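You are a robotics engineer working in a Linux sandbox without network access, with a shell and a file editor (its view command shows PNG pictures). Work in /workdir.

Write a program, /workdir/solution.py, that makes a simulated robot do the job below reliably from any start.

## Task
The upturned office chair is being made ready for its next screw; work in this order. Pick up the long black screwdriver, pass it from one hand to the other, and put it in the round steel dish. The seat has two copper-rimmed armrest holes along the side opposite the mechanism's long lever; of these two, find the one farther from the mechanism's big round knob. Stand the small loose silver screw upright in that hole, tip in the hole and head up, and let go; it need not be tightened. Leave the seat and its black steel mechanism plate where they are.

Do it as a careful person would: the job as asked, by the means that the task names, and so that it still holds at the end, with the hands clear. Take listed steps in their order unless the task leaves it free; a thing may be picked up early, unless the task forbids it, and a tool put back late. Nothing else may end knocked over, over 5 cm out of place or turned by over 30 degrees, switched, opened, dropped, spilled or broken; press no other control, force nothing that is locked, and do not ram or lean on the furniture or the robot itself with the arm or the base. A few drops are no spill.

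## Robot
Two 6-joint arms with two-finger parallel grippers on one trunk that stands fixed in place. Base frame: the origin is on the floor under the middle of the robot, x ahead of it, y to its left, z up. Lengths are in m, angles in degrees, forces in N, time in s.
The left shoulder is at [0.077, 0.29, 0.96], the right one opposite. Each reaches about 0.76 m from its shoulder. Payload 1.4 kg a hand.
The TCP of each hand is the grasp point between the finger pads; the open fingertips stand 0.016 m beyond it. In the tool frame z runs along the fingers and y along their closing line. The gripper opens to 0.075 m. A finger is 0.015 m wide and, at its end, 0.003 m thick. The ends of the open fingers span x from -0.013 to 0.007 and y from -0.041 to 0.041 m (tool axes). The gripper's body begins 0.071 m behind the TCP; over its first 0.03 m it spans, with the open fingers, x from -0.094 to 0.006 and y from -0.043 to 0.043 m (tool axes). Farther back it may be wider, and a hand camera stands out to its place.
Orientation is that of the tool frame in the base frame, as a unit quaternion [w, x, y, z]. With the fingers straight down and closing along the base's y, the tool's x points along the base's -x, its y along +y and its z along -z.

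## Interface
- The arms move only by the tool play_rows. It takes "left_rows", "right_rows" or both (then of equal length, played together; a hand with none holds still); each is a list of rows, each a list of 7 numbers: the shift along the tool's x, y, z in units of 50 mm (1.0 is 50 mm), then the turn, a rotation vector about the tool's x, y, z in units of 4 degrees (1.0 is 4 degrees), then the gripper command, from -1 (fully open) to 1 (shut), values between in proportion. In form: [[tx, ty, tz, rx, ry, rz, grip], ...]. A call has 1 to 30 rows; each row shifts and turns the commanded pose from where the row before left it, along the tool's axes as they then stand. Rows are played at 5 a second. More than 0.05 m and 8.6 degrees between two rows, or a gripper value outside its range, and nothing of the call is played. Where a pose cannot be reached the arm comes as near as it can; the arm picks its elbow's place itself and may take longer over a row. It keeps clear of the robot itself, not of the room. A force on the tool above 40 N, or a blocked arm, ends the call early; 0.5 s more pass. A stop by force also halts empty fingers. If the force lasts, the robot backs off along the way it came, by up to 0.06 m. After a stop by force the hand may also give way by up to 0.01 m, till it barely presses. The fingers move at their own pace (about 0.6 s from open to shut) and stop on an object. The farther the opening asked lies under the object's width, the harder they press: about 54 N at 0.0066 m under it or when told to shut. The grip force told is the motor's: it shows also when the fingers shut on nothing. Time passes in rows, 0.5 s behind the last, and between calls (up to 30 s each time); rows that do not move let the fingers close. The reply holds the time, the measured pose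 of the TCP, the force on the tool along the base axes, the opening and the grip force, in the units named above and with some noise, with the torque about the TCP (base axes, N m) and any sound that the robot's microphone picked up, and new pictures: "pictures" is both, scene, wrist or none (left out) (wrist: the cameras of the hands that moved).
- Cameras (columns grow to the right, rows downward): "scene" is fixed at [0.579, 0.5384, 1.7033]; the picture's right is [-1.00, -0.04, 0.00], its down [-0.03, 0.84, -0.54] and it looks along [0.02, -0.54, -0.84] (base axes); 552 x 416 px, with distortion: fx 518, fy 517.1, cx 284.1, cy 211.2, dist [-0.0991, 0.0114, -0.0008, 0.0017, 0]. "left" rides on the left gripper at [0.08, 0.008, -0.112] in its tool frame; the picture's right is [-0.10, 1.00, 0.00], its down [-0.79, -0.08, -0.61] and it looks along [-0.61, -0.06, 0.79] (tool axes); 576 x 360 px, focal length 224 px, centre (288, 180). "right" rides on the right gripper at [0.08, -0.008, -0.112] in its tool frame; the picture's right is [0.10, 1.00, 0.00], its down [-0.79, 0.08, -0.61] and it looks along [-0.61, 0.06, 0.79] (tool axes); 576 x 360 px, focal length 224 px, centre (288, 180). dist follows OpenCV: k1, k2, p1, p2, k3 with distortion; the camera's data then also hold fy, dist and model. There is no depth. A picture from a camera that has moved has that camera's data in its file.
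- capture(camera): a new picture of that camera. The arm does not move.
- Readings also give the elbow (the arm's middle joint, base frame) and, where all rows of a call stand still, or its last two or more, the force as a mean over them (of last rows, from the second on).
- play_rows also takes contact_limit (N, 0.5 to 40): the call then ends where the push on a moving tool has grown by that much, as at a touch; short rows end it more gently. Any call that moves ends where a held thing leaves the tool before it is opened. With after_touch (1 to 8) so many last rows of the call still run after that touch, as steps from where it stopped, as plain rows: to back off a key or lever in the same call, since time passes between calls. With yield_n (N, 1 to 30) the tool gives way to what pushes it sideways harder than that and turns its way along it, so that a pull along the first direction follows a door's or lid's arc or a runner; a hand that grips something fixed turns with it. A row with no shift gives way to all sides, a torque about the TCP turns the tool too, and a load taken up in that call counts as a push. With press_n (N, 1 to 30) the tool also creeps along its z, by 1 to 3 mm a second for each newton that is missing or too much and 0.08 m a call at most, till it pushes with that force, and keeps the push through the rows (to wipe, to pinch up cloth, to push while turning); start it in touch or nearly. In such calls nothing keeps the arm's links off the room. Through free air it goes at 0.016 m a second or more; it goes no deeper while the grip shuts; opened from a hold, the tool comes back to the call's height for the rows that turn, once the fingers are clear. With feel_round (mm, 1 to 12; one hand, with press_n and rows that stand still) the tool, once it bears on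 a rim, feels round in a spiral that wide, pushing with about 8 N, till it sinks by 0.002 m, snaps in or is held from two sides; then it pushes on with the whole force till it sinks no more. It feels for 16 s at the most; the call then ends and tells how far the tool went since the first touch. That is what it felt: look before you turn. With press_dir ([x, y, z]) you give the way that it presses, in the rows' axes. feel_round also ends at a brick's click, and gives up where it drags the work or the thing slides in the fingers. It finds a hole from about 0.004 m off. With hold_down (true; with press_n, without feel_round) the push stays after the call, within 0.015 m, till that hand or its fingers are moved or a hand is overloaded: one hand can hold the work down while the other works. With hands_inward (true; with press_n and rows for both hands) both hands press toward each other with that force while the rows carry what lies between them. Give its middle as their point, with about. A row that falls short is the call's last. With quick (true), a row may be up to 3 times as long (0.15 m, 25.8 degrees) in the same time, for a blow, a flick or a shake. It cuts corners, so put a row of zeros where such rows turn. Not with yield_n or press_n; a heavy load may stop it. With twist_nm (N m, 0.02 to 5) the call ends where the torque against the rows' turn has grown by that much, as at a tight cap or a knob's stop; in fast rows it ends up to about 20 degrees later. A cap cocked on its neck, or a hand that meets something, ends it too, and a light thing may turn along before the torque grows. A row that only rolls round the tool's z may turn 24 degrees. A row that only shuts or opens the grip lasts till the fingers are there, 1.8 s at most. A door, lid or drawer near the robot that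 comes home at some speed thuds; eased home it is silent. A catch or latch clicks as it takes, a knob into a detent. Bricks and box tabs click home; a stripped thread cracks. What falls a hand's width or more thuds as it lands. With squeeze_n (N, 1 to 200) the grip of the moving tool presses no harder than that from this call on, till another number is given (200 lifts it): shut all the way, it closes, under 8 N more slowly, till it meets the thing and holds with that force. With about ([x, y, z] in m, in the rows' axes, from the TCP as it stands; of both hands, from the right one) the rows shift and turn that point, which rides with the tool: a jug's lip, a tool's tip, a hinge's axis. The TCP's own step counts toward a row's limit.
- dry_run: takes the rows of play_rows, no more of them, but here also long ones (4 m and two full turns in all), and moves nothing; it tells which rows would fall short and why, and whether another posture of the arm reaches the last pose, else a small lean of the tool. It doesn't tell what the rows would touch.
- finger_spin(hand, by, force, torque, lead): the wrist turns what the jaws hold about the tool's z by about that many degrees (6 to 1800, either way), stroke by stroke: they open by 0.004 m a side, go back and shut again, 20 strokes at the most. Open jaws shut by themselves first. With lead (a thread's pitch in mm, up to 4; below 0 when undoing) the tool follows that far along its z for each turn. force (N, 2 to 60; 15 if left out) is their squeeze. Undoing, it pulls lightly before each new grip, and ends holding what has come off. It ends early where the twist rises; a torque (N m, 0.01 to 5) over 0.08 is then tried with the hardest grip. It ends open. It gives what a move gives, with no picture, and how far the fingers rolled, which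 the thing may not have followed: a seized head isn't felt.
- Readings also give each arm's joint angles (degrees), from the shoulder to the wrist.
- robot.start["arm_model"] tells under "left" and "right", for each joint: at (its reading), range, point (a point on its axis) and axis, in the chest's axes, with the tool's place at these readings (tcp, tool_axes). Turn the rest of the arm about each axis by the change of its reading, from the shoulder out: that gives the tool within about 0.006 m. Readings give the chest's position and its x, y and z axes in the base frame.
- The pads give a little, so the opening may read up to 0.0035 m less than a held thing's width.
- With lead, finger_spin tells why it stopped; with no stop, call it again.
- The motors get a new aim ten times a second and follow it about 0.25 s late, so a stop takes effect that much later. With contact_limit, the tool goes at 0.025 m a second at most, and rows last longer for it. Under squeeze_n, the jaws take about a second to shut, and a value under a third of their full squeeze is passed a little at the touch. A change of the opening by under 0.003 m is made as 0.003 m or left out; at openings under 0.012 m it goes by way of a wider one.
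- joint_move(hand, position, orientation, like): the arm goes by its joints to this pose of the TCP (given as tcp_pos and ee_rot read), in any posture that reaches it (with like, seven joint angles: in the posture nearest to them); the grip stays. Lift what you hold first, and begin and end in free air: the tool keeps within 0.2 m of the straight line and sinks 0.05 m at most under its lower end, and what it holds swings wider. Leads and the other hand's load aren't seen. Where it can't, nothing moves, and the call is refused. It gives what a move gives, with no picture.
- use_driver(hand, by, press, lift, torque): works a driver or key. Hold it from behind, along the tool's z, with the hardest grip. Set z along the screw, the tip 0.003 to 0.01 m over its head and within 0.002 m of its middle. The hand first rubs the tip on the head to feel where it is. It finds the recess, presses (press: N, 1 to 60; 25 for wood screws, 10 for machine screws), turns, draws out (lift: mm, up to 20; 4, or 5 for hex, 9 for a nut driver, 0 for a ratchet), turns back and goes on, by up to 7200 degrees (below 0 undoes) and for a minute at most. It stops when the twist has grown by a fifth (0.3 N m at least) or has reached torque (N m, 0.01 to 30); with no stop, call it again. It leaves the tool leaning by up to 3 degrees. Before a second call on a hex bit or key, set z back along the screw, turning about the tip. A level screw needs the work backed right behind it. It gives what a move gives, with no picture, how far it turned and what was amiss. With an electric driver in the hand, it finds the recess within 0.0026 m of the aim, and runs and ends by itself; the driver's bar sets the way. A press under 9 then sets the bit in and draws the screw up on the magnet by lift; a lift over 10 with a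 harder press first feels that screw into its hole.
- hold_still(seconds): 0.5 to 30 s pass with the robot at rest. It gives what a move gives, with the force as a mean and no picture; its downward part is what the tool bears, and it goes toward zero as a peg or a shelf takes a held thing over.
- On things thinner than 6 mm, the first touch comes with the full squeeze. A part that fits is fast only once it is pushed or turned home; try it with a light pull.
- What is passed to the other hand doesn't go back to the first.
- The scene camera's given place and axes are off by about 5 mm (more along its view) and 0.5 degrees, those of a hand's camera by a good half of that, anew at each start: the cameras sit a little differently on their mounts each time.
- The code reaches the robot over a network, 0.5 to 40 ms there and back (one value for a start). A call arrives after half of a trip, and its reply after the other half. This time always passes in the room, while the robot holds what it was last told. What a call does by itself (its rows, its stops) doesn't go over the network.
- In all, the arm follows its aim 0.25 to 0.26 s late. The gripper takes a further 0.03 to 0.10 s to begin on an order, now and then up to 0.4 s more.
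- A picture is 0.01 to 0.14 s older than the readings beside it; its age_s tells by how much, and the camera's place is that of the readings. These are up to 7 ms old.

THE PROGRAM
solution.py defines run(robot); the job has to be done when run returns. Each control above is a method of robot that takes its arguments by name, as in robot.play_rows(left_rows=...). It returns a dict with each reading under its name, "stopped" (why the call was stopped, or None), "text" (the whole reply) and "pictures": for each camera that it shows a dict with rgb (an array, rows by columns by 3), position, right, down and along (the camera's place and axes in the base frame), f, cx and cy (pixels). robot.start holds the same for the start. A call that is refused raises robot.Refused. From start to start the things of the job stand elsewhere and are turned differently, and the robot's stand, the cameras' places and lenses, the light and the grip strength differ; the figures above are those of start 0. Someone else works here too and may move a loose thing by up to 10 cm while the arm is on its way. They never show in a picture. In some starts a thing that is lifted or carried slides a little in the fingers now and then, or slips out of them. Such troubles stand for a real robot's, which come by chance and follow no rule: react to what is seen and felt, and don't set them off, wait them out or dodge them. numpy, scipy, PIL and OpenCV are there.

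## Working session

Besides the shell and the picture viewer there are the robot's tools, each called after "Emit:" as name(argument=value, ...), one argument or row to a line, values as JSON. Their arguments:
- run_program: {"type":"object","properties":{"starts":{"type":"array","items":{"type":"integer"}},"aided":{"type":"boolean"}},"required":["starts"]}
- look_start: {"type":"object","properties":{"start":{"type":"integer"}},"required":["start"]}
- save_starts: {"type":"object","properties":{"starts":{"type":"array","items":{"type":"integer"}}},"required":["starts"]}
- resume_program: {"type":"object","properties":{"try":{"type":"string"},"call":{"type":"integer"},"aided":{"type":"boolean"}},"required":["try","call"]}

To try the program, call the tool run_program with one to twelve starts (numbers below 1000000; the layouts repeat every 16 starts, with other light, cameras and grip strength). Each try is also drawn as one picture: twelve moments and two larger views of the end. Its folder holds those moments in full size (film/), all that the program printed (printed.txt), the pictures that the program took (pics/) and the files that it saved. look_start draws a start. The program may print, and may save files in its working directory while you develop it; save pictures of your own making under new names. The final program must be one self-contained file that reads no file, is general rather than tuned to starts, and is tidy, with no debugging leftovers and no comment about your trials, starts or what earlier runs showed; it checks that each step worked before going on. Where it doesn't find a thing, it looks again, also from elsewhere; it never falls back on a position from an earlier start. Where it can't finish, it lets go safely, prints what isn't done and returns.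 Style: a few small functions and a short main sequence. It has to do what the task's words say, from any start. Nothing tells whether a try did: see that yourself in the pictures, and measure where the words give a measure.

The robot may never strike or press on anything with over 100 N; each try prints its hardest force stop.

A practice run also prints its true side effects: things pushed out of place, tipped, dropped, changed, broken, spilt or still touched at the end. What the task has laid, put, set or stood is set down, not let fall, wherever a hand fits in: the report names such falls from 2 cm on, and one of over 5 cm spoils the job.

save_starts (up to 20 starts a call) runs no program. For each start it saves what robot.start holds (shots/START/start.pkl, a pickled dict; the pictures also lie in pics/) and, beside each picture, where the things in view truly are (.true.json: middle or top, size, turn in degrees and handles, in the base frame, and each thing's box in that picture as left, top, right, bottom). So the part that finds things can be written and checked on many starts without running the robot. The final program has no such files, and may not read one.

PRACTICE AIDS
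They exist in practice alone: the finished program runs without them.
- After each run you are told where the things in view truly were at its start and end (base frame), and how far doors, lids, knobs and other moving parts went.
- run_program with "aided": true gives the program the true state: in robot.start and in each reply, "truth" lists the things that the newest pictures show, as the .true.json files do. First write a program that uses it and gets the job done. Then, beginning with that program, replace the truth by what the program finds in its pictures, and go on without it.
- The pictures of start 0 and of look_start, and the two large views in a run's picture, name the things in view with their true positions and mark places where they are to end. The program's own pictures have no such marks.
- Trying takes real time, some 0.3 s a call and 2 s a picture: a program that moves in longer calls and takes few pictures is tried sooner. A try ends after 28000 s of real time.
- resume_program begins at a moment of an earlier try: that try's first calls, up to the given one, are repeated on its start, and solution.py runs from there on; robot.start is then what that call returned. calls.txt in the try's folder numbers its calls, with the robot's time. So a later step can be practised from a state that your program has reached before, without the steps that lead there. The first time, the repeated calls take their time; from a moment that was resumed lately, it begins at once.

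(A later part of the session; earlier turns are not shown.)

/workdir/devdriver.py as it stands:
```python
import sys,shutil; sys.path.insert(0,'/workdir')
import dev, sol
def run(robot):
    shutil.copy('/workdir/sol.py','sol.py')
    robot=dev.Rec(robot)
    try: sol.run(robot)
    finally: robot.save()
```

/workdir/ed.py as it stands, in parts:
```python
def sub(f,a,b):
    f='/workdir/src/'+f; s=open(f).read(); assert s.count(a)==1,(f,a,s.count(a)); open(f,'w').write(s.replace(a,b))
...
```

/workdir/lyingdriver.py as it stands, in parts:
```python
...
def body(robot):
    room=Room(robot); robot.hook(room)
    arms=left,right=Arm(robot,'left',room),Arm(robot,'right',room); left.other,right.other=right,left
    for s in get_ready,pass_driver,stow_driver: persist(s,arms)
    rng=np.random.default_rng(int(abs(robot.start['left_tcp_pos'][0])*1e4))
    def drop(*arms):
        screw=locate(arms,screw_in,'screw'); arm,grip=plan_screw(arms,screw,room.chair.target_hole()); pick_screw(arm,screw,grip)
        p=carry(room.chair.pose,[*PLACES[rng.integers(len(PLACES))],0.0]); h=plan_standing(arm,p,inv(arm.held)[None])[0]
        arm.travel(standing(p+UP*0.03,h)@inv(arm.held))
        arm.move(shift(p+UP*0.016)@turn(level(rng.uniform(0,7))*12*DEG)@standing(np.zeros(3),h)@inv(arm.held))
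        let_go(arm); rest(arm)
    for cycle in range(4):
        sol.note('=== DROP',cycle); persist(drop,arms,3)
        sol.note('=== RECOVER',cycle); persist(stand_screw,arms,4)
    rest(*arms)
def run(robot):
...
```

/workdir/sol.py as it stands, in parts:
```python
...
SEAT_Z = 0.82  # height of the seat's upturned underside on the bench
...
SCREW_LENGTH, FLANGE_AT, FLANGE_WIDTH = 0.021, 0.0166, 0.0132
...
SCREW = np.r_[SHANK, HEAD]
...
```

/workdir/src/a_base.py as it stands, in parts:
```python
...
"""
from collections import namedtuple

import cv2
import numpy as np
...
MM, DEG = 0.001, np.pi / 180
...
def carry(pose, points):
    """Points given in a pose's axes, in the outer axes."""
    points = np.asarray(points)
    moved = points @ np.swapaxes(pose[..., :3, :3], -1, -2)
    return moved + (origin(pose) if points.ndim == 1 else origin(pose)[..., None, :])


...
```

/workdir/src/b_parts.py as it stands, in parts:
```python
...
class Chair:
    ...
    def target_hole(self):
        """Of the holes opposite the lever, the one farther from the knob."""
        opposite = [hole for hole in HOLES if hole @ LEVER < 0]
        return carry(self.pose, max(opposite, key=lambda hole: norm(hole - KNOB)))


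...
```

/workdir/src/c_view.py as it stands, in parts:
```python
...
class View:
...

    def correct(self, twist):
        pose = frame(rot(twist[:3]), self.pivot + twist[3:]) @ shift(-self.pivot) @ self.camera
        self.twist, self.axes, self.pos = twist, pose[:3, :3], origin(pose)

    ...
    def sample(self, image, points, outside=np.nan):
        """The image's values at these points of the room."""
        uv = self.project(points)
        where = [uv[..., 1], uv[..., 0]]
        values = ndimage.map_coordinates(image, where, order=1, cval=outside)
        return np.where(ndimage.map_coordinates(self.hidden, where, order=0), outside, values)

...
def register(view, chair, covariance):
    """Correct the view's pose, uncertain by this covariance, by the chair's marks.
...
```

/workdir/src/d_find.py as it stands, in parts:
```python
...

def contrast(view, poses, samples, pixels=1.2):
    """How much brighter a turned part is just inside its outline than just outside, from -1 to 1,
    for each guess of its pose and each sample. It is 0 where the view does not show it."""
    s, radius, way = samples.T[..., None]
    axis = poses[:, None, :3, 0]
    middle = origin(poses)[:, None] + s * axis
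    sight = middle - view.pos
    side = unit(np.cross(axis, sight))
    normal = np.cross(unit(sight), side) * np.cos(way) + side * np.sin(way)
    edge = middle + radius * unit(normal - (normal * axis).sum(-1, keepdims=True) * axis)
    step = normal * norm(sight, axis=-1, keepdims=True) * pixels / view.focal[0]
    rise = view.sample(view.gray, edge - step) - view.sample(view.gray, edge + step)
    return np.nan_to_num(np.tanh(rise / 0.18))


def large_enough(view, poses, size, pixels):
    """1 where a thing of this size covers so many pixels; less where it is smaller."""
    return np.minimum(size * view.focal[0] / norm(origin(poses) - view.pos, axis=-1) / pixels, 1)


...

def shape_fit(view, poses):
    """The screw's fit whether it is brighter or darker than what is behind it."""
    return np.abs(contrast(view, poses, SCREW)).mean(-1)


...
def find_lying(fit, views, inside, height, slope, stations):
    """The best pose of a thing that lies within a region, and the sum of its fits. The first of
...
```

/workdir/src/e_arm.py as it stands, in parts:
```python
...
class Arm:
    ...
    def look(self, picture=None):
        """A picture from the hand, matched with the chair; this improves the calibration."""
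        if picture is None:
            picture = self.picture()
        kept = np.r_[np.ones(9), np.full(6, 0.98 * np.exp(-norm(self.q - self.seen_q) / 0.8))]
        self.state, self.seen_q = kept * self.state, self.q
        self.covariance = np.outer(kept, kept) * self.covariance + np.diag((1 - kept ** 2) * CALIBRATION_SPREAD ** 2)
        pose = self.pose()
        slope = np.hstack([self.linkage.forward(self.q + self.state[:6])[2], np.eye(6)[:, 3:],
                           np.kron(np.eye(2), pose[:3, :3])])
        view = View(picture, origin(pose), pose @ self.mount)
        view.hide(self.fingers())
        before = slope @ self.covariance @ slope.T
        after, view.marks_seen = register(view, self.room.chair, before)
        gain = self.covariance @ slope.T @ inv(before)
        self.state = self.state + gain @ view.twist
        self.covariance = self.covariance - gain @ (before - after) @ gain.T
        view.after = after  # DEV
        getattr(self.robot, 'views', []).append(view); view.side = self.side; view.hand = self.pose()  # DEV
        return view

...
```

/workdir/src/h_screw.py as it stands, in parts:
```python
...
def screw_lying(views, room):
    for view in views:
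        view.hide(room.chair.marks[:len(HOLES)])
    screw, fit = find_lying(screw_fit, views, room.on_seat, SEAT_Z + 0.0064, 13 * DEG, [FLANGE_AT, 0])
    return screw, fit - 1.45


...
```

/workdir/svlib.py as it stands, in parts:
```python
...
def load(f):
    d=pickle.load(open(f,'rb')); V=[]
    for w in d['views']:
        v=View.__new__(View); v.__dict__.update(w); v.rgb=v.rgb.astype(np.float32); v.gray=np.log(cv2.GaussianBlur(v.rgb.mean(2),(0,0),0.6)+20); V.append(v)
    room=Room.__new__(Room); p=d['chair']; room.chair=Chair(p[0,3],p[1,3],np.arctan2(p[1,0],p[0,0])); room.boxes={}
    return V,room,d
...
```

```bash
cd /workdir && cat ed.py build.py dev.py svlib.py plans.py trouble.py datadriver.py; ls runs | tail -20
```

```text
def sub(f,a,b):
    f='/workdir/src/'+f; s=open(f).read(); assert s.count(a)==1,(f,a,s.count(a)); open(f,'w').write(s.replace(a,b))
def between(f,a,b,new):
    f='/workdir/src/'+f; s=open(f).read(); i=s.index(a); j=s.index(b,i) if b else len(s); open(f,'w').write(s[:i]+new+s[j:])
import glob,re,sys
s=''.join(open(f).read() for f in sorted(glob.glob('/workdir/src/*.py')))
open('/workdir/sol.py','w').write(s)
if 'final' in sys.argv:
    open('/workdir/solution.py','w').write(''.join(l for l in s.splitlines(True) if '# DEV' not in l))
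import pickle, numpy as np
np.set_printoptions(precision=1,suppress=True,linewidth=220)
class Rec:
    """logging proxy"""
    def __init__(s,robot): s._r=robot; s.start=robot.start; s.Refused=robot.Refused; s.log=[('start',{},robot.start)]; s.notes=[]; s.views=[]
    def __getattr__(s,n):
        f=getattr(s._r,n)
        def call(**k):
            o=f(**k); s.log.append((n,k,o)); s.last=o
            if o.get('stopped'): print('STOP call',len(s.log)-1,n,o['stopped'])
            return o
        return call
    def hook(s,room): hook(s,room)
    def save(s): pickle.dump((s.log,s.notes),open('log.pkl','wb'))
import sol
def true(robot,chair,name):
    for n,k,o in robot.log[::-1]:
        T={t['name']:t for t in o.get('truth') or []}
        if name in T:
            c=np.array([t for t in robot.start['truth'] if t['name']=='chair seat'][0]['centre']); c[2]=sol.SEAT_Z
            return sol.carry(chair.pose,np.array(T[name]['centre'])-c),T[name].get('tilt')

def hook(robot,room):
    def check(name,place,now=False):
        for n,k,o in robot.log[::-1]:
            if o.get('pictures') or now:
                T={t['name']:t for t in o.get('truth') or []}
                if name not in T: return '(no truth)'
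                c=np.array([t for t in robot.start['truth'] if t['name']=='chair seat'][0]['centre']); c[2]=sol.SEAT_Z
                return 'err %s tilt %s'%((place-sol.carry(room.chair.pose,np.array(T[name]['centre'])-c))*1000,T[name].get('tilt'))
    sol.check=check
    sol.note=lambda *w: print('[%d]'%(len(robot.log)-1),*w,file=open('notes.txt','a'))
    import cv2,os
    os.makedirs('fits',exist_ok=True)
    def edges(view,pose,samples):
        s,radius,way=samples.T[...,None]; axis=pose[:3,0]; middle=sol.origin(pose)+s*axis; sight=middle-view.pos
        side=sol.unit(np.cross(axis,sight)); normal=np.cross(sol.unit(sight),side)*np.cos(way)+side*np.sin(way)
        return view.project(middle+radius*sol.unit(normal-(normal*axis).sum(-1,keepdims=True)*axis))
    count=[0]
    def draw(fit,views,pose,prior=None):
        if pose is None: return
        S={'driver_fit':np.r_[sol.HANDLE,sol.SHAFT],'dish_fit':sol.DISH_RIM,'head_fit':sol.HEAD}.get(fit.__name__,sol.SCREW)
        for v in views:
            e=edges(v,pose,S); h,w=v.gray.shape; ec=np.clip(e,0,[w,h]); c=(ec.min(0)+ec.max(0))/2; half=int(max(np.ptp(ec,axis=0).max()/2+12,28))
            k=340/(2*half+1); im=cv2.resize(cv2.getRectSubPix((255*(v.rgb/255)**0.65).astype(np.uint8),(2*half+1,)*2,tuple(map(float,c))),(340,340),interpolation=cv2.INTER_CUBIC)
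            for P,col in ([(edges(v,prior,S),(0,120,255))] if prior is not None else [])+[(e,(255,0,0))]:
                for p in P: cv2.circle(im,tuple(np.int32(np.clip((p-c+half+.5)*k,-999,999))),1 if col[0]==0 else 2,col,-1)
            if hasattr(v,'side'): im=im[::-1,::-1].copy()
            cv2.putText(im,'%d %s %.2f'%(len(robot.log)-1,getattr(v,'side','scene'),fit(v,pose[None])[0]),(3,14),0,0.5,(255,255,0))
            cv2.imwrite('fits/%02d.png'%count[0],im[:,:,::-1]); count[0]+=1
    def wrap(name):
        f=getattr(sol,name)
        def g(fit,views,*a,**k):
            r=f(fit,views,*a,**k); draw(fit,views,r[0],a[0] if name=='refit' else None); return r
        setattr(sol,name,g)
    for n in ('refit','find_lying','find_standing'): wrap(n)
    survey=sol.survey
    def truth(name):
        try: return true(robot,room.chair,name)
        except Exception: return None
    def dump(arms,place,*a):
        v=survey(arms,place,*a)
        pickle.dump(dict(views=[dict(w.__dict__,rgb=w.rgb.astype(np.uint8),gray=None) for w in v],chair=room.chair.pose,screw=truth('loose screw'),driver=truth('black screwdriver')),open('sv_%03d.pkl'%(len(robot.log)-1),'wb'))
        return v
    sol.survey=dump
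import pickle,glob,numpy as np,cv2,sol
from sol import *
np.set_printoptions(precision=2,suppress=True,linewidth=200)
def load(f):
    d=pickle.load(open(f,'rb')); V=[]
    for w in d['views']:
        v=View.__new__(View); v.__dict__.update(w); v.rgb=v.rgb.astype(np.float32); v.gray=np.log(cv2.GaussianBlur(v.rgb.mean(2),(0,0),0.6)+20); V.append(v)
    room=Room.__new__(Room); p=d['chair']; room.chair=Chair(p[0,3],p[1,3],np.arctan2(p[1,0],p[0,0])); room.boxes={}
    return V,room,d
def edges(view,pose,samples):
    s,radius,way=samples.T[...,None]; axis=pose[:3,0]; middle=origin(pose)+s*axis; sight=middle-view.pos
    side=unit(np.cross(axis,sight)); normal=np.cross(unit(sight),side)*np.cos(way)+side*np.sin(way)
    return view.project(middle+radius*unit(normal-(normal*axis).sum(-1,keepdims=True)*axis))
def tile(v,pose,S,label='',size=140,dots=True):
    e=edges(v,pose,S); h,w=v.gray.shape; ec=np.clip(e,0,[w,h]); c=(ec.min(0)+ec.max(0))/2; half=int(max(np.ptp(ec,axis=0).max()/2+6,12))
    k=size/(2*half+1); im=cv2.resize(cv2.getRectSubPix((255*(v.rgb/255)**0.8).astype(np.uint8),(2*half+1,)*2,tuple(map(float,c))),(size,size),interpolation=cv2.INTER_CUBIC)
    if dots:
        for p in e: cv2.circle(im,tuple(np.int32(np.clip((p-c+half+.5)*k,-999,999))),1,(255,0,0),-1)
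    if hasattr(v,'side'): im=im[::-1,::-1].copy()
    cv2.putText(im,label,(2,11),0,0.38,(255,255,0)); return im[:,:,::-1]
# plans.py a b: plans with ideal arms on the saved layouts; clearance of goals and paths
import sys,pickle,json,numpy as np,sol
from sol import *
np.set_printoptions(precision=0,suppress=True,linewidth=220)
sol.note=lambda *w: None
class F: pass
out=[]
def sweep(self,corners,pace=1,**o):
    C=np.array(corners); P=np.concatenate([np.linspace(self.q,C[1],15),np.linspace(C[1],C[-1],15)])
    c,r=self.balls(P); local=carry(inv(self.room.chair.pose),c); rad=norm(local[...,:2]-[-.01,.019],axis=-1)
    star=(box_distance(np.stack([rad-.37,.313+.2*rad-local[...,2]],-1))-r).min(-1)
    cl=self.clearance(P); o,orr=self.other.balls(self.other.q); ap=((norm(c[...,None,:]-o,axis=-1)-orr).min(-1)-r).min(-1)
    L=norm(np.diff(P,axis=0),axis=1).sum()/max(norm(P[-1]-P[0]),1e-3)
    self.q=self.aim_q=self.goal_q
    if star.min()<0.015 or ap.min()<0.025 or L>1.5: out.append('%s:%s star %.0f/%.0f arm %.0f all %.0f/%.0f x%.1f'%(self.side[0],tag,star.min()/MM,star[-1]/MM,ap.min()/MM,cl.min()/MM,cl[-1]/MM,L))
sol.Arm.sweep=sweep
tr=sol.Arm.travel
def travel(self,goal):
    self.goal_q,ok=self.solve(goal); self.width=self.opening if not self.part else self.width
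    if not ok: out.append(tag+' UNREACHABLE'); return
    tr(self,goal)
sol.Arm.travel=travel; sol.Arm.look=lambda s:None; sol.Room.look=lambda s:None
for s in map(int,sys.argv[1:]):
    f=F(); f.start=pickle.load(open(f'shots/{s}/start.pkl','rb')); room=Room(f); out=[]
    import glob
    T={t['name']:np.array(t['centre']) for g in glob.glob(f'shots/{s}/pics/*scene.true.json') for t in (lambda j: j if isinstance(j,list) else j['things'])(json.load(open(g)))}
    off=origin(room.chair.pose)-T['chair seat']; off[2]=0
    L,R=arms=Arm(f,'left',room),Arm(f,'right',room); L.other,R.other=R,L
    tag='rest'; rest(R,L)
    dish=axis_frame((T['screw dish']+off)*[1,1,0]+UP*BENCH_Z,UP); room.add('dish',origin(dish)+np.r_[ring(.07),ring(.07,DISH_HEIGHT)])
    screw=axis_frame((T['loose screw']+off)*[1,1,0]+UP*SEAT_Z,UP); room.add('screw',carry(screw,[[0,0,0],X*SCREW_LENGTH]),FLANGE_WIDTH/2)
    driver=axis_frame(T['black screwdriver']+off,direction(np.array(96*DEG),np.array(-5.3*DEG)))@shift(-0.093*X)
    tag='survey'; survey(arms,carry(room.chair.pose,[-0.14,0.12,0])); tag='rest2'; rest(L,R)
    grip=plan_pick(R,driver,SEAT_Z); R.opening=DRIVER.opening; tag='pick'; R.travel(backed(driver@grip,0.06)); tag='pick2'; R.travel(driver@grip)
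    info='spin %.0f lean %.0f elbow %.0f'%(np.arcsin(R.pose()[2,1])/DEG,np.arcsin(-grip[0,2])/DEG,R.q[2]/DEG)
    R.width=0.033; take_hold(R,DRIVER,driver); R.q=R.solve(shift(UP*.04)@R.pose())[0]
    leans=np.arange(45,72,2)*DEG; grips=grip_on_driver(SHAFT_GRIP,leans,0.017)
    merit=plan_laying(L,dish,grips)[1]-((leans-52*DEG)/(30*DEG))**2
    giving,grip=plan_handover(R,L,grips[merit.argmax()]); tag='give'; R.travel(giving); driver=R.pose()@R.held; L.opening=.04
    tag='take'; L.travel(shift(UP*.035)@backed(driver@grip,.04)); L.q=L.solve(driver@grip)[0]; info+=' take %.0f'%(L.clearance(L.q)/MM); L.width=.005; take_hold(L,DRIVER,driver); R.part=None
    R.opening=R.width=.063; R.q=R.solve(shift(UP*.02)@backed(R.pose(),.04))[0]; tag='rest3'; rest(R)
    h=plan_laying(L,dish,inv(L.held)[None])[0]; tag='dish'; L.travel(shift(UP*.1)@resting_in_dish(dish,h)@inv(L.held)); L.part=None; L.opening=.025; tag='rest4'; rest(L)
    tag='survey2'; survey(arms,carry(room.chair.pose,[-0.14,0.12,0])); tag='rest5'; rest(L,R)
    hole=room.chair.target_hole(); A,grip=plan_screw(arms,screw,hole); A.opening=.032; tag='screw'; A.travel(shift(UP*.055)@screw@grip); room.boxes.pop('screw')
    A.q=A.solve(screw@grip)[0]; info+=' | %s tilt %.0f elbow %.0f'%(A.side,np.arccos(-A.pose()[2,2])/DEG,A.q[2]/DEG); A.width=.0115; take_hold(A,LOOSE_SCREW,screw); A.q=A.solve(shift(UP*.04)@A.pose())[0]
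    h=plan_standing(A,hole,inv(A.held)[None])[0]; tag='hole'; A.travel(standing(hole+UP*.05,h)@inv(A.held)); info+=' hole elbow %.0f'%(A.q[2]/DEG); A.part=None; tag='survey3'; survey(arms,hole); tag='rest6'; rest(L,R)
    print(s,T['chair seat'][:2]*1000,info,'\n    ',' ; '.join(out),flush=True)
import sys,pickle,glob,numpy as np,re
# one line per try: failures, and things that moved with no hand near
for d in sorted(glob.glob(f'runs/{sys.argv[1]}*'),key=lambda d:(d[5:8],int(d.split('start')[1]))):
    try: log,_=pickle.load(open(d+'/log.pkl','rb'))
    except Exception: print(d,'no log'); continue
    last={}; ev=[]; hands=[]
    for i,(n,k,o) in enumerate(log):
        prev=hands
        if 'left_tcp_pos' in o: hands=[np.array(o[s+'_tcp_pos']) for s in('left','right')]
        for t in o.get('truth') or []:
            if t['name'] in('loose screw','black screwdriver','screw dish'):
                c=np.array(t['centre']); l=last.get(t['name'])
                if l is not None and np.linalg.norm(c-l[0])>0.008 and (t['name']=='screw dish' or min(np.linalg.norm(h-c) for h in hands)>(0.04 if t['name']=='loose screw' else 0.1)):
                    ev.append('%d-%d %s by %s tilt %s'%(l[1],i,t['name'].split()[-1],((c-l[0])*1000).round().astype(int),t.get('tilt')))
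                last[t['name']]=c,i
    N=open(d+'/notes.txt').read()
    taps=[l.count('[')-2 for l in N.splitlines() if re.search(r'\] in \[',l)]
    print(d[5:],len(log),'taps',taps,'missed',N.count('] missed'),*ev,*['| '+l[:70] for l in N.splitlines() if re.search('FAILED|SHORT|TIGHT',l) and 'left the tool' not in l])
import sys,shutil,pickle; sys.path.insert(0,'/workdir')
import dev, sol
from sol import *
PLACES=[[-.117,.197],[-.085,.211],[-.136,.2],[-.104,.195],[-.15,.06],[-.16,.15],[-.153,.17],[-.077,.163],[-.181,.17],[-.06,.196],[-.19,.06],[-.18,.11]]
def body(robot):
    room=Room(robot); robot.hook(room)
    arms=left,right=Arm(robot,'left',room),Arm(robot,'right',room); left.other,right.other=right,left
    for s in get_ready,pass_driver,stow_driver: persist(s,arms)
    rng=np.random.default_rng(int(abs(robot.start['left_tcp_pos'][0])*1e4))
    screw=locate(arms,screw_in,'screw'); arm,grip=plan_screw(arms,screw,room.chair.target_hole()); pick_screw(arm,screw,grip)
    p=carry(room.chair.pose,[-.14,.16,0.0]); h=plan_standing(arm,p,inv(arm.held)[None])[0]
    arm.travel(standing(p+UP*0.03,h)@inv(arm.held))
    arm.move(shift(p+UP*0.016)@turn(level(rng.uniform(0,7))*12*DEG)@standing(np.zeros(3),h)@inv(arm.held))
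    let_go(arm); rest(arm)
    def best(arms,c,lift):
        hs,ts=grid(np.arange(0,360,10)*DEG,np.arange(-60,61,10)*DEG).T
        P=off_floor(hand_pose(c,hs,ts)@shift(-FLANGE_IN_HAND),0.034,SEAT_Z+MM)
        m=np.array([np.minimum(a.ease(P),a.ease(shift(UP*.06)@P)) for a in arms])-(ts/.9)**2+rng.uniform(0,1,len(P))
        i,k=np.unravel_index(m.argmax(),m.shape); return arms[i],shift(UP*lift)@P[k],m.max()
    for cycle in range(7):
        sol.survey(arms,carry(room.chair.pose,LOOKOUTS[0]))
        c,tilt=dev.true(robot,room.chair,'loose screw'); sol.note('at',c*1000,tilt)
        if c[2]<0.81: break
        arm,P,_=best(arms,c,0); arm.opening=0.034; arm.travel(shift(UP*.06)@P); v=[arm.look()]
        arm.settle(shift(UP*.025)@P,2.5,4); v.append(arm.look())
        pickle.dump(dict(views=[dict(w.__dict__,rgb=w.rgb.astype(np.uint8),gray=None) for w in v],chair=room.chair.pose,screw=(c,tilt)),open('near_%03d.pkl'%(len(robot.log)-1),'wb'))
        arm.settle(P,2,5); arm.grip(0,squeeze_n=10); arm.grip(0,squeeze_n=200); sol.note('width',arm.width); arm.relax(); arm.move(shift(UP*.05)@arm.pose())
        Q=max([best([arm],carry(room.chair.pose,[*PLACES[k],0.005]),0.012) for k in rng.permutation(len(PLACES))[:5]],key=lambda b:b[2])[1]
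        arm.travel(shift(UP*.04)@Q); arm.move(shift(origin(Q))@turn(level(rng.uniform(0,7))*10*DEG)@shift(-origin(Q))@Q); let_go(arm); rest(arm)
def run(robot):
    shutil.copy('/workdir/sol.py','sol.py')
    robot=dev.Rec(robot)
    try: body(robot)
    except Failed as e: print('gave up',e)
    finally: robot.save()
028_start118
028_start122
028_start128
029_start132
029_start133
029_start134
029_start137
029_start139
029_start140
029_start142
029_start143
030_start146
030_start149
031_start145
031_start147
031_start152
031_start158
032_start153
032_start154
032_start156
```

```bash
cd /workdir && cat > /tmp/e1.py <<'EOF'
from ed import *
sub('a_base.py','from collections import namedtuple\n','from collections import namedtuple\nfrom functools import cached_property\n')
sub('c_view.py','''    def correct(self, twist):
''','''    @cached_property
    def oddness(self):
        """How much each pixel differs from its surroundings: in brightness, either way, or by being redder."""
        smooth = cv2.GaussianBlur(self.rgb, (0, 0), 0.6)
        ratio = np.log((smooth + 20) / (cv2.medianBlur(np.uint8(smooth.round()), 35) + 20.0))
        return 0.4 * np.tanh((np.abs(ratio.mean(2)) + 3 * np.maximum(ratio[..., 0] - ratio[..., 2], 0)) / 0.25)

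    def correct(self, twist):
''')
sub('d_find.py','def contrast(view, poses, samples, pixels=1.2):','def contrast(view, poses, samples, pixels=1.2, image=None):')
sub('d_find.py','''    rise = view.sample(view.gray, edge - step) - view.sample(view.gray, edge + step)
''','''    image = view.gray if image is None else image
    rise = view.sample(image, edge - step) - view.sample(image, edge + step)
''')
sub('d_find.py','''def shape_fit(view, poses):
''','''def lying_fit(view, poses):
    """A lying screw mirrors both the light and the dark seat, so it is told by its oddness."""
    return contrast(view, poses, SCREW, 1.8, view.oddness).mean(-1) * large_enough(view, poses, FLANGE_WIDTH, 10)


def shape_fit(view, poses):
''')
sub('h_screw.py','''find_lying(screw_fit, views, room.on_seat, SEAT_Z + 0.0064, 13 * DEG, [FLANGE_AT, 0])
    return screw, fit - 1.45''','''find_lying(lying_fit, views, room.on_seat, SEAT_Z + 0.0064, 13 * DEG, [FLANGE_AT, 0])
    return screw, fit - 1.5''')
sub('c_view.py','after','after') if False else None
sub('e_arm.py','''        after, view.marks_seen = register(view, self.room.chair, before)
''','''        after, seen = register(view, self.room.chair, before)
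        view.marks_seen = seen  # DEV
''')
EOF
python3 /tmp/e1.py 2>&1 || PYTHONPATH=/workdir python3 /tmp/e1.py; python3 build.py
cat > t29.py <<'EOF'
# screw_in on all survey dumps: which finder wins, and is it right?
import sys; from svlib import *
sol.note=lambda *a:None
files=[];seen=set()
for f in sorted(sum([glob.glob('runs/%s*/sv_*.pkl'%p) for p in sys.argv[1:]],[])):
    d=pickle.load(open(f,'rb'))
    if d['screw'] and d['driver'] is not None and d['driver'][0][2]<0.81 or d['screw'] and d['driver'] is None: files.append(f)
for f in files:
    V,room,d=load(f); c,t=d['screw']
    r=[fn(V,room) for fn in (screw_in_hole,screw_standing,screw_lying)]
    k=int(np.argmax([x[1] for x in r])); e=norm(carry(r[k][0],X*.0103)-c)*1000
    hole=norm(c-room.chair.target_hole())<0.012
    kind=2 if (t or 0)>45 else 0 if hole else 1
    print(f[5:],'kind',kind,'tilt',t,['%.2f'%x[1] for x in r],'err %.0f'%e,'' if k==kind and e<4 and r[k][1]>0 else '<<<<<',flush=True)
EOF
python3 t29.py 029 03
```

```text
029_start132/sv_058.pkl kind 1 tilt 0 ['-0.80', '0.98', '-0.12'] err 0 
029_start132/sv_107.pkl kind 0 tilt 0 ['0.99', '0.01', '-0.36'] err 1 
029_start133/sv_060.pkl kind 1 tilt 0 ['-0.81', '1.23', '0.06'] err 1 
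029_start133/sv_141.pkl kind 0 tilt 0 ['0.89', '-0.01', '-0.34'] err 1 
029_start134/sv_063.pkl kind 1 tilt 0 ['-0.82', '0.94', '-0.02'] err 1 
029_start134/sv_129.pkl kind 0 tilt 0 ['1.03', '-0.33', '-0.38'] err 1 
029_start137/sv_095.pkl kind 1 tilt 0 ['-0.91', '1.11', '-0.09'] err 1 
029_start137/sv_144.pkl kind 0 tilt 0 ['0.66', '-0.01', '-0.36'] err 0 
029_start139/sv_064.pkl kind 1 tilt 0 ['-0.85', '0.54', '-0.13'] err 1 
029_start139/sv_173.pkl kind 0 tilt 0 ['0.94', '-0.28', '-0.16'] err 2 
029_start140/sv_058.pkl kind 1 tilt 0 ['-0.77', '0.90', '-0.02'] err 1 
029_start140/sv_132.pkl kind 0 tilt 0 ['1.01', '-0.18', '-0.45'] err 1 
029_start142/sv_061.pkl kind 1 tilt 0 ['-0.83', '0.91', '-0.21'] err 1 
029_start142/sv_099.pkl kind 0 tilt 0 ['1.08', '-0.14', '-0.39'] err 1 
029_start143/sv_061.pkl kind 1 tilt 0 ['-0.85', '0.91', '-0.12'] err 1 
029_start143/sv_110.pkl kind 0 tilt 0 ['0.68', '-0.20', '-0.43'] err 1 
030_start146/sv_062.pkl kind 1 tilt 0 ['-0.86', '1.15', '-0.12'] err 1 
030_start146/sv_087.pkl kind 2 tilt 77 ['-0.91', '-0.20', '0.54'] err 1 
030_start146/sv_092.pkl kind 2 tilt 77 ['-0.64', '-0.14', '0.40'] err 1 
030_start146/sv_109.pkl kind 2 tilt 77 ['-0.92', '-0.25', '0.50'] err 1 
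030_start146/sv_114.pkl kind 2 tilt 77 ['-0.60', '-0.23', '0.38'] err 1 
030_start146/sv_139.pkl kind 2 tilt 77 ['-0.96', '-0.18', '0.46'] err 1 
030_start146/sv_144.pkl kind 2 tilt 77 ['-0.65', '-0.13', '0.35'] err 1 
030_start146/sv_167.pkl kind 2 tilt 77 ['-0.61', '-0.17', '0.47'] err 1 
030_start146/sv_172.pkl kind 2 tilt 77 ['-0.64', '-0.28', '0.44'] err 1 
030_start149/sv_064.pkl kind 1 tilt 0 ['-0.75', '1.05', '-0.07'] err 1 
030_start149/sv_095.pkl kind 2 tilt 77 ['-0.93', '-0.35', '0.35'] err 1 
030_start149/sv_100.pkl kind 2 tilt 77 ['-0.71', '-0.18', '0.39'] err 1 
030_start149/sv_105.pkl kind 2 tilt 77 ['-0.50', '-0.33', '0.26'] err 3 
030_start149/sv_109.pkl kind 2 tilt 77 ['-0.70', '-0.57', '-0.37'] err 1 <<<<<
030_start149/sv_114.pkl kind 2 tilt 77 ['-0.76', '-0.34', '0.33'] err 1 
030_start149/sv_119.pkl kind 2 tilt 77 ['-0.71', '-0.25', '0.17'] err 1 
030_start149/sv_123.pkl kind 2 tilt 77 ['-0.81', '-0.43', '-0.31'] err 2 <<<<<
030_start149/sv_128.pkl kind 2 tilt 77 ['-0.77', '-0.40', '0.32'] err 1 
030_start149/sv_142.pkl kind 2 tilt 77 ['-0.76', '-0.42', '0.39'] err 0 
030_start149/sv_147.pkl kind 2 tilt 77 ['-0.78', '-0.35', '-0.31'] err 150 <<<<<
031_start145/sv_064.pkl kind 1 tilt 0 ['-0.40', '0.98', '-0.14'] err 0 
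031_start145/sv_089.pkl kind 1 tilt 0 ['-0.41', '1.18', '-0.15'] err 1 
031_start145/sv_113.pkl kind 1 tilt 0 ['-0.32', '1.21', '-0.15'] err 1 
031_start147/sv_087.pkl kind 1 tilt 0 ['-0.76', '1.05', '0.19'] err 1 
031_start147/sv_120.pkl kind 2 tilt 77 ['-0.75', '-0.27', '0.51'] err 1 
031_start152/sv_067.pkl kind 1 tilt 0 ['-0.74', '0.89', '0.07'] err 1 
031_start152/sv_091.pkl kind 2 tilt 77 ['-0.80', '-0.34', '0.36'] err 1 
031_start152/sv_116.pkl kind 2 tilt 77 ['-0.75', '-0.37', '0.44'] err 1 
031_start158/sv_066.pkl kind 1 tilt 0 ['-0.84', '0.83', '-0.13'] err 1 
031_start158/sv_093.pkl kind 2 tilt 77 ['-0.90', '-0.23', '0.45'] err 0 
032_start153/sv_066.pkl kind 1 tilt 0 ['-0.87', '1.29', '-0.14'] err 0 
032_start153/sv_097.pkl kind 1 tilt 0 ['-0.83', '1.24', '-0.14'] err 0 
032_start153/sv_119.pkl kind 1 tilt 0 ['-0.70', '1.19', '-0.07'] err 1 
032_start153/sv_141.pkl kind 2 tilt 77 ['-0.79', '-0.39', '0.31'] err 2 
032_start153/sv_163.pkl kind 2 tilt 77 ['-0.77', '-0.35', '0.50'] err 1 
032_start153/sv_186.pkl kind 2 tilt 77 ['-0.82', '-0.35', '0.40'] err 1 
032_start153/sv_210.pkl kind 2 tilt 77 ['-0.84', '-0.39', '0.34'] err 1 
032_start153/sv_233.pkl kind 2 tilt 77 ['-0.79', '-0.35', '0.13'] err 1 
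032_start156/sv_085.pkl kind 1 tilt 0 ['-0.71', '0.93', '0.08'] err 1 
032_start156/sv_119.pkl kind 1 tilt 0 ['-0.61', '1.13', '-0.19'] err 1 
032_start156/sv_144.pkl kind 2 tilt 77 ['-0.71', '-0.37', '0.33'] err 1 
032_start156/sv_168.pkl kind 2 tilt 180 ['-0.79', '0.18', '-0.17'] err 3 <<<<<
032_start156/sv_193.pkl kind 2 tilt 180 ['-0.73', '0.22', '-0.09'] err 2 <<<<<
032_start156/sv_219.pkl kind 2 tilt 180 ['-0.33', '0.17', '-0.35'] err 2 <<<<<
032_start156/sv_243.pkl kind 2 tilt 180 ['-0.70', '0.16', '-0.14'] err 4 <<<<<
032_start156/sv_267.pkl kind 2 tilt 180 ['-0.71', '0.06', '-0.15'] err 3 <<<<<
```

```bash
cd /workdir && python3 build.py final && grep -n "note(\|check(\|DEV" solution.py; wc solution.py; python3 -c "import solution"
```

```text
 1339  7988 62694 solution.py
```

Emit:
run_program(
  starts=[160,161,162,163,164,165],
)

```text
start 160: the simulator could not run this start; take another

start 161: the program ran to its end; ended at 200 s after 110 calls; force stops 0; side effects: none; picture: runs/033_start161/film.png
truly, at the start (base frame, m): black screwdriver middle [0.651, -0.18, 0.831], turned -84.0 degrees; screw dish middle [0.709, 0.132, 0.772], turned 85.0 degrees; loose screw middle [0.573, -0.111, 0.83], turned 112.0 degrees; chair seat middle [0.793, -0.23, 0.788], turned -90.0 degrees; chair mechanism middle [0.786, -0.219, 0.84], turned -90.0 degrees; castor socket middle [0.438, -0.166, 1.229], turned to -0.0 degrees (shut 0.0, open 360.0)
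truly, at the end (base frame, m): black screwdriver middle [0.679, 0.145, 0.79], turned -12.0 degrees; screw dish middle [0.709, 0.132, 0.772], turned 85.0 degrees; loose screw middle [0.599, -0.132, 0.826], turned 108.0 degrees; chair seat middle [0.793, -0.23, 0.788], turned -90.0 degrees; chair mechanism middle [0.786, -0.219, 0.84], turned -90.0 degrees; leverless-side knob-end plate screw middle [0.711, -0.324, 0.824], turned 90.0 degrees; tilt tension knob middle [0.783, -0.297, 0.912], turned to 720.0 degrees (shut 0.0, open 1800.0); castor socket middle [0.438, -0.166, 1.229], turned to -0.0 degrees (shut 0.0, open 360.0); tilt housing middle [0.785, -0.238, 0.877], turned to -0.0 degrees (shut 0.0, open 12.0); cream curtain cloth middle [0.813, 0.5, 0.751], its own corners [[0.551, 0.7, 0.714], [0.544, 0.329, 0.744], [1.069, 0.34, 0.751], [1.093, 0.704, 0.75]], 99% lying open; leatherette sheet middle [0.803, 0.324, 0.75], its own corners [[0.532, 0.5, 0.738], [0.579, 0.132, 0.751], [1.06, 0.142, 0.75], [1.08, 0.52, 0.75]], 100% lying open; leverless-side knobless-end plate screw middle [0.711, -0.114, 0.824], turned 90.0 degrees
truly, parts that move: castor socket turns from 0 (shut) to 360 (open) degrees: -0 at the start, -0 to -0 on the way, -0 at the end; tilt tension knob turns from 0 (shut) to 1800 (open) degrees: 720 at the start, 720 to 720 on the way, 720 at the end; tilt housing turns from 0 (shut) to 12 (open) degrees: -0 at the start, -0 to -0 on the way, -0 at the end; tilt lock slides from 0 (shut) to 12 (open) mm: 0 at the start, 0 to 0 on the way, 0 at the end; gas lift slides from 0 (shut) to 100 (open) mm: 70 at the start, 70 to 70 on the way, 70 at the end; castor socket turns from 0 (shut) to 360 (open) degrees: -0 at the start, -0 to -0 on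 the way, -0 at the end; castor socket turns from 0 (shut) to 360 (open) degrees: -0 at the start, -0 to -0 on the way, -0 at the end; star base turns from 0 (shut) to 360 (open) degrees: 40 at the start, 40 to 40 on the way, 40 at the end

start 162: the program ran to its end; ended at 209 s after 110 calls; force stops 0; side effects: none; picture: runs/033_start162/film.png
truly, at the start (base frame, m): black screwdriver middle [0.651, -0.23, 0.831], turned -84.0 degrees; screw dish middle [0.726, 0.078, 0.772], turned 82.0 degrees; loose screw middle [0.679, -0.084, 0.83], turned -67.0 degrees; chair seat middle [0.793, -0.28, 0.788], turned -90.0 degrees; chair mechanism middle [0.786, -0.269, 0.84], turned -90.0 degrees; castor socket middle [0.435, -0.251, 1.229], turned to -0.0 degrees (shut 0.0, open 360.0)
truly, at the end (base frame, m): black screwdriver middle [0.689, 0.091, 0.791], turned -18.0 degrees; screw dish middle [0.727, 0.078, 0.772], turned 82.0 degrees; loose screw middle [0.599, -0.182, 0.826], turned -57.0 degrees; chair seat middle [0.793, -0.28, 0.788], turned -90.0 degrees; chair mechanism middle [0.786, -0.269, 0.84], turned -90.0 degrees; leverless-side knob-end plate screw middle [0.711, -0.374, 0.824], turned 90.0 degrees; castor socket middle [0.435, -0.251, 1.229], turned to -0.0 degrees (shut 0.0, open 360.0); tilt tension knob middle [0.783, -0.347, 0.912], turned to 720.0 degrees (shut 0.0, open 1800.0); tilt housing middle [0.785, -0.288, 0.877], turned to -0.0 degrees (shut 0.0, open 12.0); castor socket middle [0.666, -0.589, 1.229], turned to -0.0 degrees (shut 0.0, open 360.0); leverless-side knobless-end plate screw middle [0.711, -0.164, 0.824], turned 90.0 degrees; cream curtain cloth middle [0.813, 0.45, 0.751],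 its own corners [[0.551, 0.65, 0.714], [0.544, 0.279, 0.744], [1.069, 0.29, 0.751], [1.093, 0.654, 0.75]], 99% lying open; gas lift middle [0.783, -0.261, 1.113], slid to 0.07 (shut 0.0, open 0.1)
truly, parts that move: castor socket turns from 0 (shut) to 360 (open) degrees: -0 at the start, -0 to -0 on the way, -0 at the end; castor socket turns from 0 (shut) to 360 (open) degrees: -0 at the start, -0 to -0 on the way, -0 at the end; tilt tension knob turns from 0 (shut) to 1800 (open) degrees: 720 at the start, 720 to 720 on the way, 720 at the end; tilt housing turns from 0 (shut) to 12 (open) degrees: -0 at the start, -0 to -0 on the way, -0 at the end; castor socket turns from 0 (shut) to 360 (open) degrees: -0 at the start, -0 to -0 on the way, -0 at the end; gas lift slides from 0 (shut) to 100 (open) mm: 70 at the start, 70 to 70 on the way, 70 at the end; tilt lock slides from 0 (shut) to 12 (open) mm: 0 at the start, 0 to 0 on the way, 0 at the end; castor socket turns from 0 (shut) to 360 (open) degrees: -0 at the start, -0 to -0 on the way, -0 at the end

start 163: the program ran to its end; ended at 218 s after 118 calls; force stops 0; side effects: none; picture: runs/033_start163/film.png
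truly, at the start (base frame, m): black screwdriver middle [0.651, -0.23, 0.831], turned -84.0 degrees; screw dish middle [0.676, 0.076, 0.772], turned 8.0 degrees; loose screw middle [0.708, -0.069, 0.83], turned -165.0 degrees; chair seat middle [0.793, -0.28, 0.788], turned -90.0 degrees; chair mechanism middle [0.786, -0.269, 0.84], turned -90.0 degrees; castor socket middle [0.438, -0.216, 1.229], turned to -0.0 degrees (shut 0.0, open 360.0)
truly, at the end (base frame, m): black screwdriver middle [0.639, 0.087, 0.791], turned -20.0 degrees; screw dish middle [0.676, 0.075, 0.772], turned 8.0 degrees; loose screw middle [0.599, -0.182, 0.826], turned -174.0 degrees; chair seat middle [0.793, -0.28, 0.788], turned -90.0 degrees; chair mechanism middle [0.786, -0.269, 0.84], turned -90.0 degrees; leverless-side knob-end plate screw middle [0.711, -0.374, 0.824], turned 90.0 degrees; castor socket middle [0.438, -0.216, 1.229], turned to -0.0 degrees (shut 0.0, open 360.0); tilt tension knob middle [0.783, -0.347, 0.912], turned to 720.0 degrees (shut 0.0, open 1800.0); castor socket middle [0.633, -0.575, 1.229], turned to -0.0 degrees (shut 0.0, open 360.0); tilt housing middle [0.785, -0.288, 0.877], turned to -0.0 degrees (shut 0.0, open 12.0); leverless-side knobless-end plate screw middle [0.711, -0.164, 0.824], turned 90.0 degrees; cream curtain cloth middle [0.813, 0.45, 0.751], its own corners [[0.551, 0.65, 0.714], [0.544, 0.279, 0.744], [1.069, 0.29, 0.751], [1.093, 0.654, 0.75]], 99% lying open; gas lift middle [0.783, -0.261, 1.113], slid to 0.0699 (shut 0.0, open 0.1)
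truly, parts that move: castor socket turns from 0 (shut) to 360 (open) degrees: -0 at the start, -0 to -0 on the way, -0 at the end; castor socket turns from 0 (shut) to 360 (open) degrees: -0 at the start, -0 to -0 on the way, -0 at the end; tilt tension knob turns from 0 (shut) to 1800 (open) degrees: 720 at the start, 720 to 720 on the way, 720 at the end; castor socket turns from 0 (shut) to 360 (open) degrees: -0 at the start, -0 to -0 on the way, -0 at the end; tilt housing turns from 0 (shut) to 12 (open) degrees: -0 at the start, -0 to -0 on the way, -0 at the end; gas lift slides from 0 (shut) to 100 (open) mm: 70 at the start, 69.9 to 70 on the way, 69.9 at the end; tilt lock slides from 0 (shut) to 12 (open) mm: 0 at the start, 0 to 0 on the way, 0 at the end; castor socket turns from 0 (shut) to 360 (open) degrees: -0 at the start, -0 to -0 on the way, -0 at the end

start 164: the program ran to its end; ended at 194 s after 103 calls; force stops 0; side effects: none; picture: runs/033_start164/film.png
truly, at the start (base frame, m): black screwdriver middle [0.601, -0.08, 0.831], turned -84.0 degrees; screw dish middle [0.636, 0.219, 0.772], turned 1.0 degrees; loose screw middle [0.535, 0.015, 0.83], turned 164.0 degrees; chair seat middle [0.743, -0.13, 0.788], turned -90.0 degrees; chair mechanism middle [0.736, -0.119, 0.84], turned -90.0 degrees; leverless-side knob-end plate screw middle [0.661, -0.224, 0.824], turned 90.0 degrees; castor socket middle [0.388, -0.066, 1.229], turned to -0.0 degrees (shut 0.0, open 360.0); tilt tension knob middle [0.733, -0.197, 0.912], turned to 720.0 degrees (shut 0.0, open 1800.0); tilt housing middle [0.735, -0.138, 0.877], turned to -0.0 degrees (shut 0.0, open 12.0); leverless-side knobless-end plate screw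 middle [0.661, -0.014, 0.824], turned 90.0 degrees; lever-side knob-end plate screw middle [0.811, -0.224, 0.818], turned -91.0 degrees; tilt lock middle [0.786, -0.112, 0.852], slid to 0.0 (shut 0.0, open 0.012); castor socket middle [0.67, 0.231, 1.229], turned to -0.0 degrees (shut 0.0, open 360.0); gas lift middle [0.733, -0.111, 1.113], slid to 0.07 (shut 0.0, open 0.1)
truly, at the end (base frame, m): black screwdriver middle [0.6, 0.222, 0.791], turned -7.0 degrees; screw dish middle [0.636, 0.219, 0.771], turned 1.0 degrees; loose screw middle [0.55, -0.032, 0.826], turned 161.0 degrees; chair seat middle [0.743, -0.13, 0.788], turned -90.0 degrees; chair mechanism middle [0.736, -0.119, 0.84], turned -90.0 degrees; leverless-side knob-end plate screw middle [0.661, -0.224, 0.824], turned 90.0 degrees; leatherette sheet middle [0.753, 0.424, 0.75], its own corners [[0.482, 0.6, 0.738], [0.529, 0.232, 0.751], [1.01, 0.242, 0.75], [1.03, 0.62, 0.75]], 100% lying open; tilt tension knob middle [0.733, -0.197, 0.912], turned to 720.0 degrees (shut 0.0, open 1800.0); cream curtain cloth middle [0.763, 0.6, 0.751], its own corners [[0.501, 0.8, 0.714], [0.494, 0.429, 0.744], [1.019, 0.44, 0.751], [1.043, 0.804, 0.75]], 99% lying open; castor socket middle [0.67, 0.231, 1.229], turned to -0.0 degrees (shut 0.0, open 360.0); tilt housing middle [0.735, -0.138, 0.877], turned to -0.0 degrees (shut 0.0, open 12.0)
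truly, parts that move: castor socket turns from 0 (shut) to 360 (open) degrees: -0 at the start, -0 to -0 on the way, -0 at the end; tilt tension knob turns from 0 (shut) to 1800 (open) degrees: 720 at the start, 720 to 720 on the way, 720 at the end; tilt housing turns from 0 (shut) to 12 (open) degrees: -0 at the start, -0 to -0 on the way, -0 at the end; tilt lock slides from 0 (shut) to 12 (open) mm: 0 at the start, 0 to 0 on the way, 0 at the end; castor socket turns from 0 (shut) to 360 (open) degrees: -0 at the start, -0 to -0 on the way, -0 at the end; gas lift slides from 0 (shut) to 100 (open) mm: 70 at the start, 70 to 70 on the way, 70 at the end; castor socket turns from 0 (shut) to 360 (open) degrees: -0 at the start, -0 to -0 on the way, -0 at the end; star base turns from 0 (shut) to 360 (open) degrees: 40 at the start, 40 to 40 on the way, 40 at the end

start 165: the program ran to its end; ended at 201 s after 106 calls; force stops 0; side effects: none; picture: runs/033_start165/film.png
truly, at the start (base frame, m): black screwdriver middle [0.701, -0.18, 0.831], turned -84.0 degrees; screw dish middle [0.752, 0.136, 0.772], turned 179.0 degrees; loose screw middle [0.707, -0.003, 0.83], turned -147.0 degrees; chair seat middle [0.843, -0.23, 0.788], turned -90.0 degrees; chair mechanism middle [0.836, -0.219, 0.84], turned -90.0 degrees; castor socket middle [0.488, -0.166, 1.229], turned to -0.0 degrees (shut 0.0, open 360.0)
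truly, at the end (base frame, m): black screwdriver middle [0.72, 0.148, 0.791], turned -10.0 degrees; screw dish middle [0.752, 0.136, 0.772], turned 179.0 degrees; loose screw middle [0.649, -0.132, 0.826], turned -86.0 degrees; chair seat middle [0.843, -0.23, 0.788], turned -90.0 degrees; chair mechanism middle [0.836, -0.219, 0.84], turned -90.0 degrees; leverless-side knob-end plate screw middle [0.761, -0.324, 0.824], turned 90.0 degrees; castor socket middle [0.488, -0.166, 1.229], turned to -0.0 degrees (shut 0.0, open 360.0); tilt tension knob middle [0.833, -0.297, 0.912], turned to 720.0 degrees (shut 0.0, open 1800.0)
truly, parts that move: castor socket turns from 0 (shut) to 360 (open) degrees: -0 at the start, -0 to -0 on the way, -0 at the end; tilt tension knob turns from 0 (shut) to 1800 (open) degrees: 720 at the start, 720 to 720 on the way, 720 at the end; tilt housing turns from 0 (shut) to 12 (open) degrees: -0 at the start, -0 to -0 on the way, -0 at the end; tilt lock slides from 0 (shut) to 12 (open) mm: 0 at the start, 0 to 0 on the way, 0 at the end; gas lift slides from 0 (shut) to 100 (open) mm: 70 at the start, 70 to 70 on the way, 70 at the end; castor socket turns from 0 (shut) to 360 (open) degrees: -0 at the start, -0 to -0 on the way, -0 at the end; castor socket turns from 0 (shut) to 360 (open) degrees: -0 at the start, -0 to -0 on the way, -0 at the end; star base turns from 0 (shut) to 360 (open) degrees: 40 at the start, 40 to 40 on the way, 40 at the end
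```

```bash
cd /workdir && ls runs | tail -8 && cat runs/033_start16*/printed.txt; cp solution.py solution_033.py; diff <(grep -v '# DEV' sol.py) solution.py && echo same
```

```text
032_start153
032_start154
032_start156
033_start161
033_start162
033_start163
033_start164
033_start165
same
```

View /workdir/runs/033_start161/film.png

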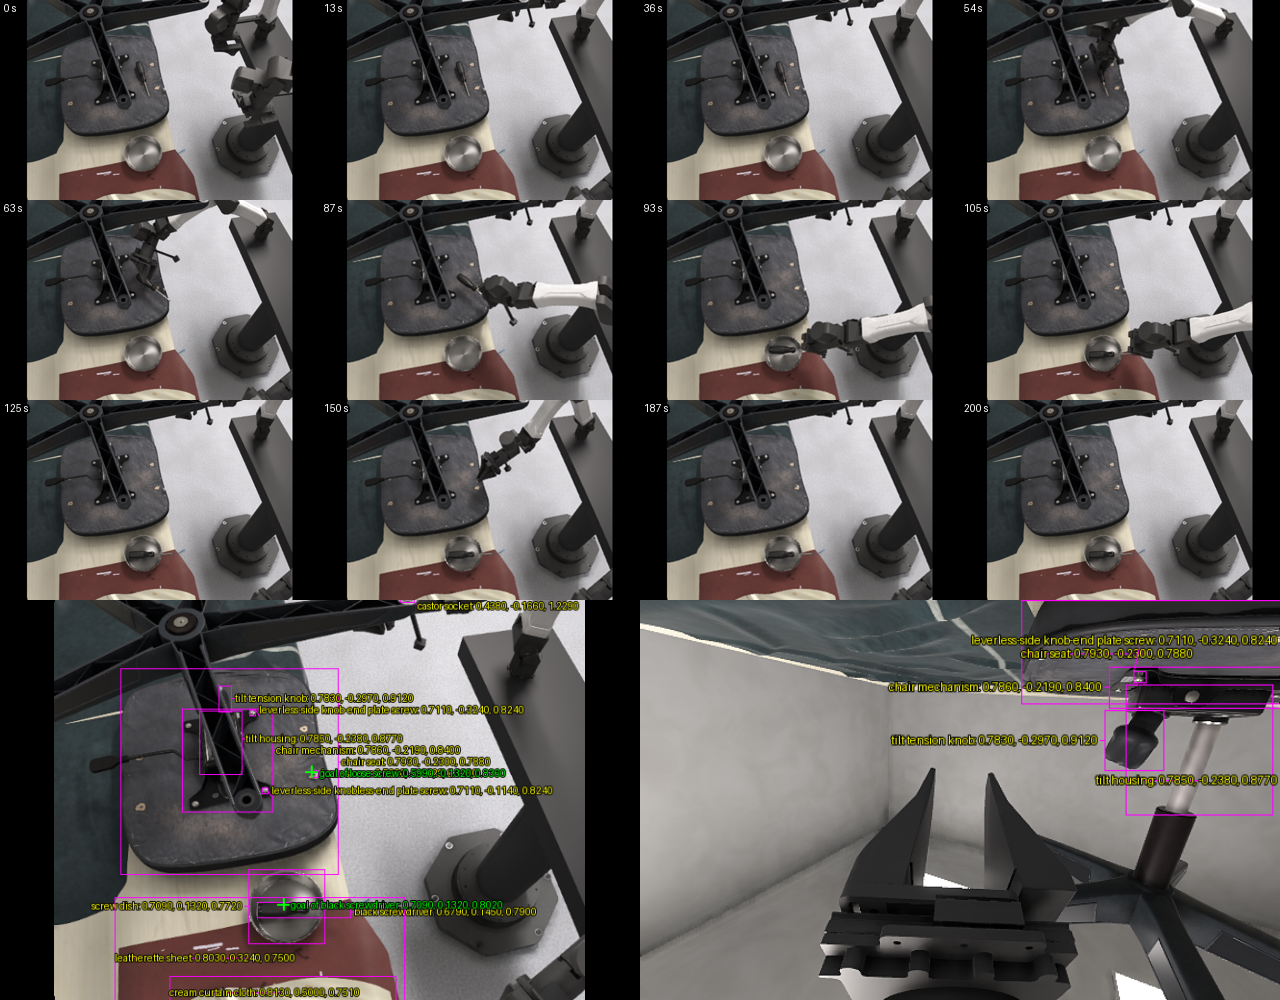

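```bash
cd /workdir && sed -i 's/    rest(\*arms)/    for a in arms: rest(a)/' lyingdriver.py && cp devdriver.py solution.py
```

```text
(no output)
```

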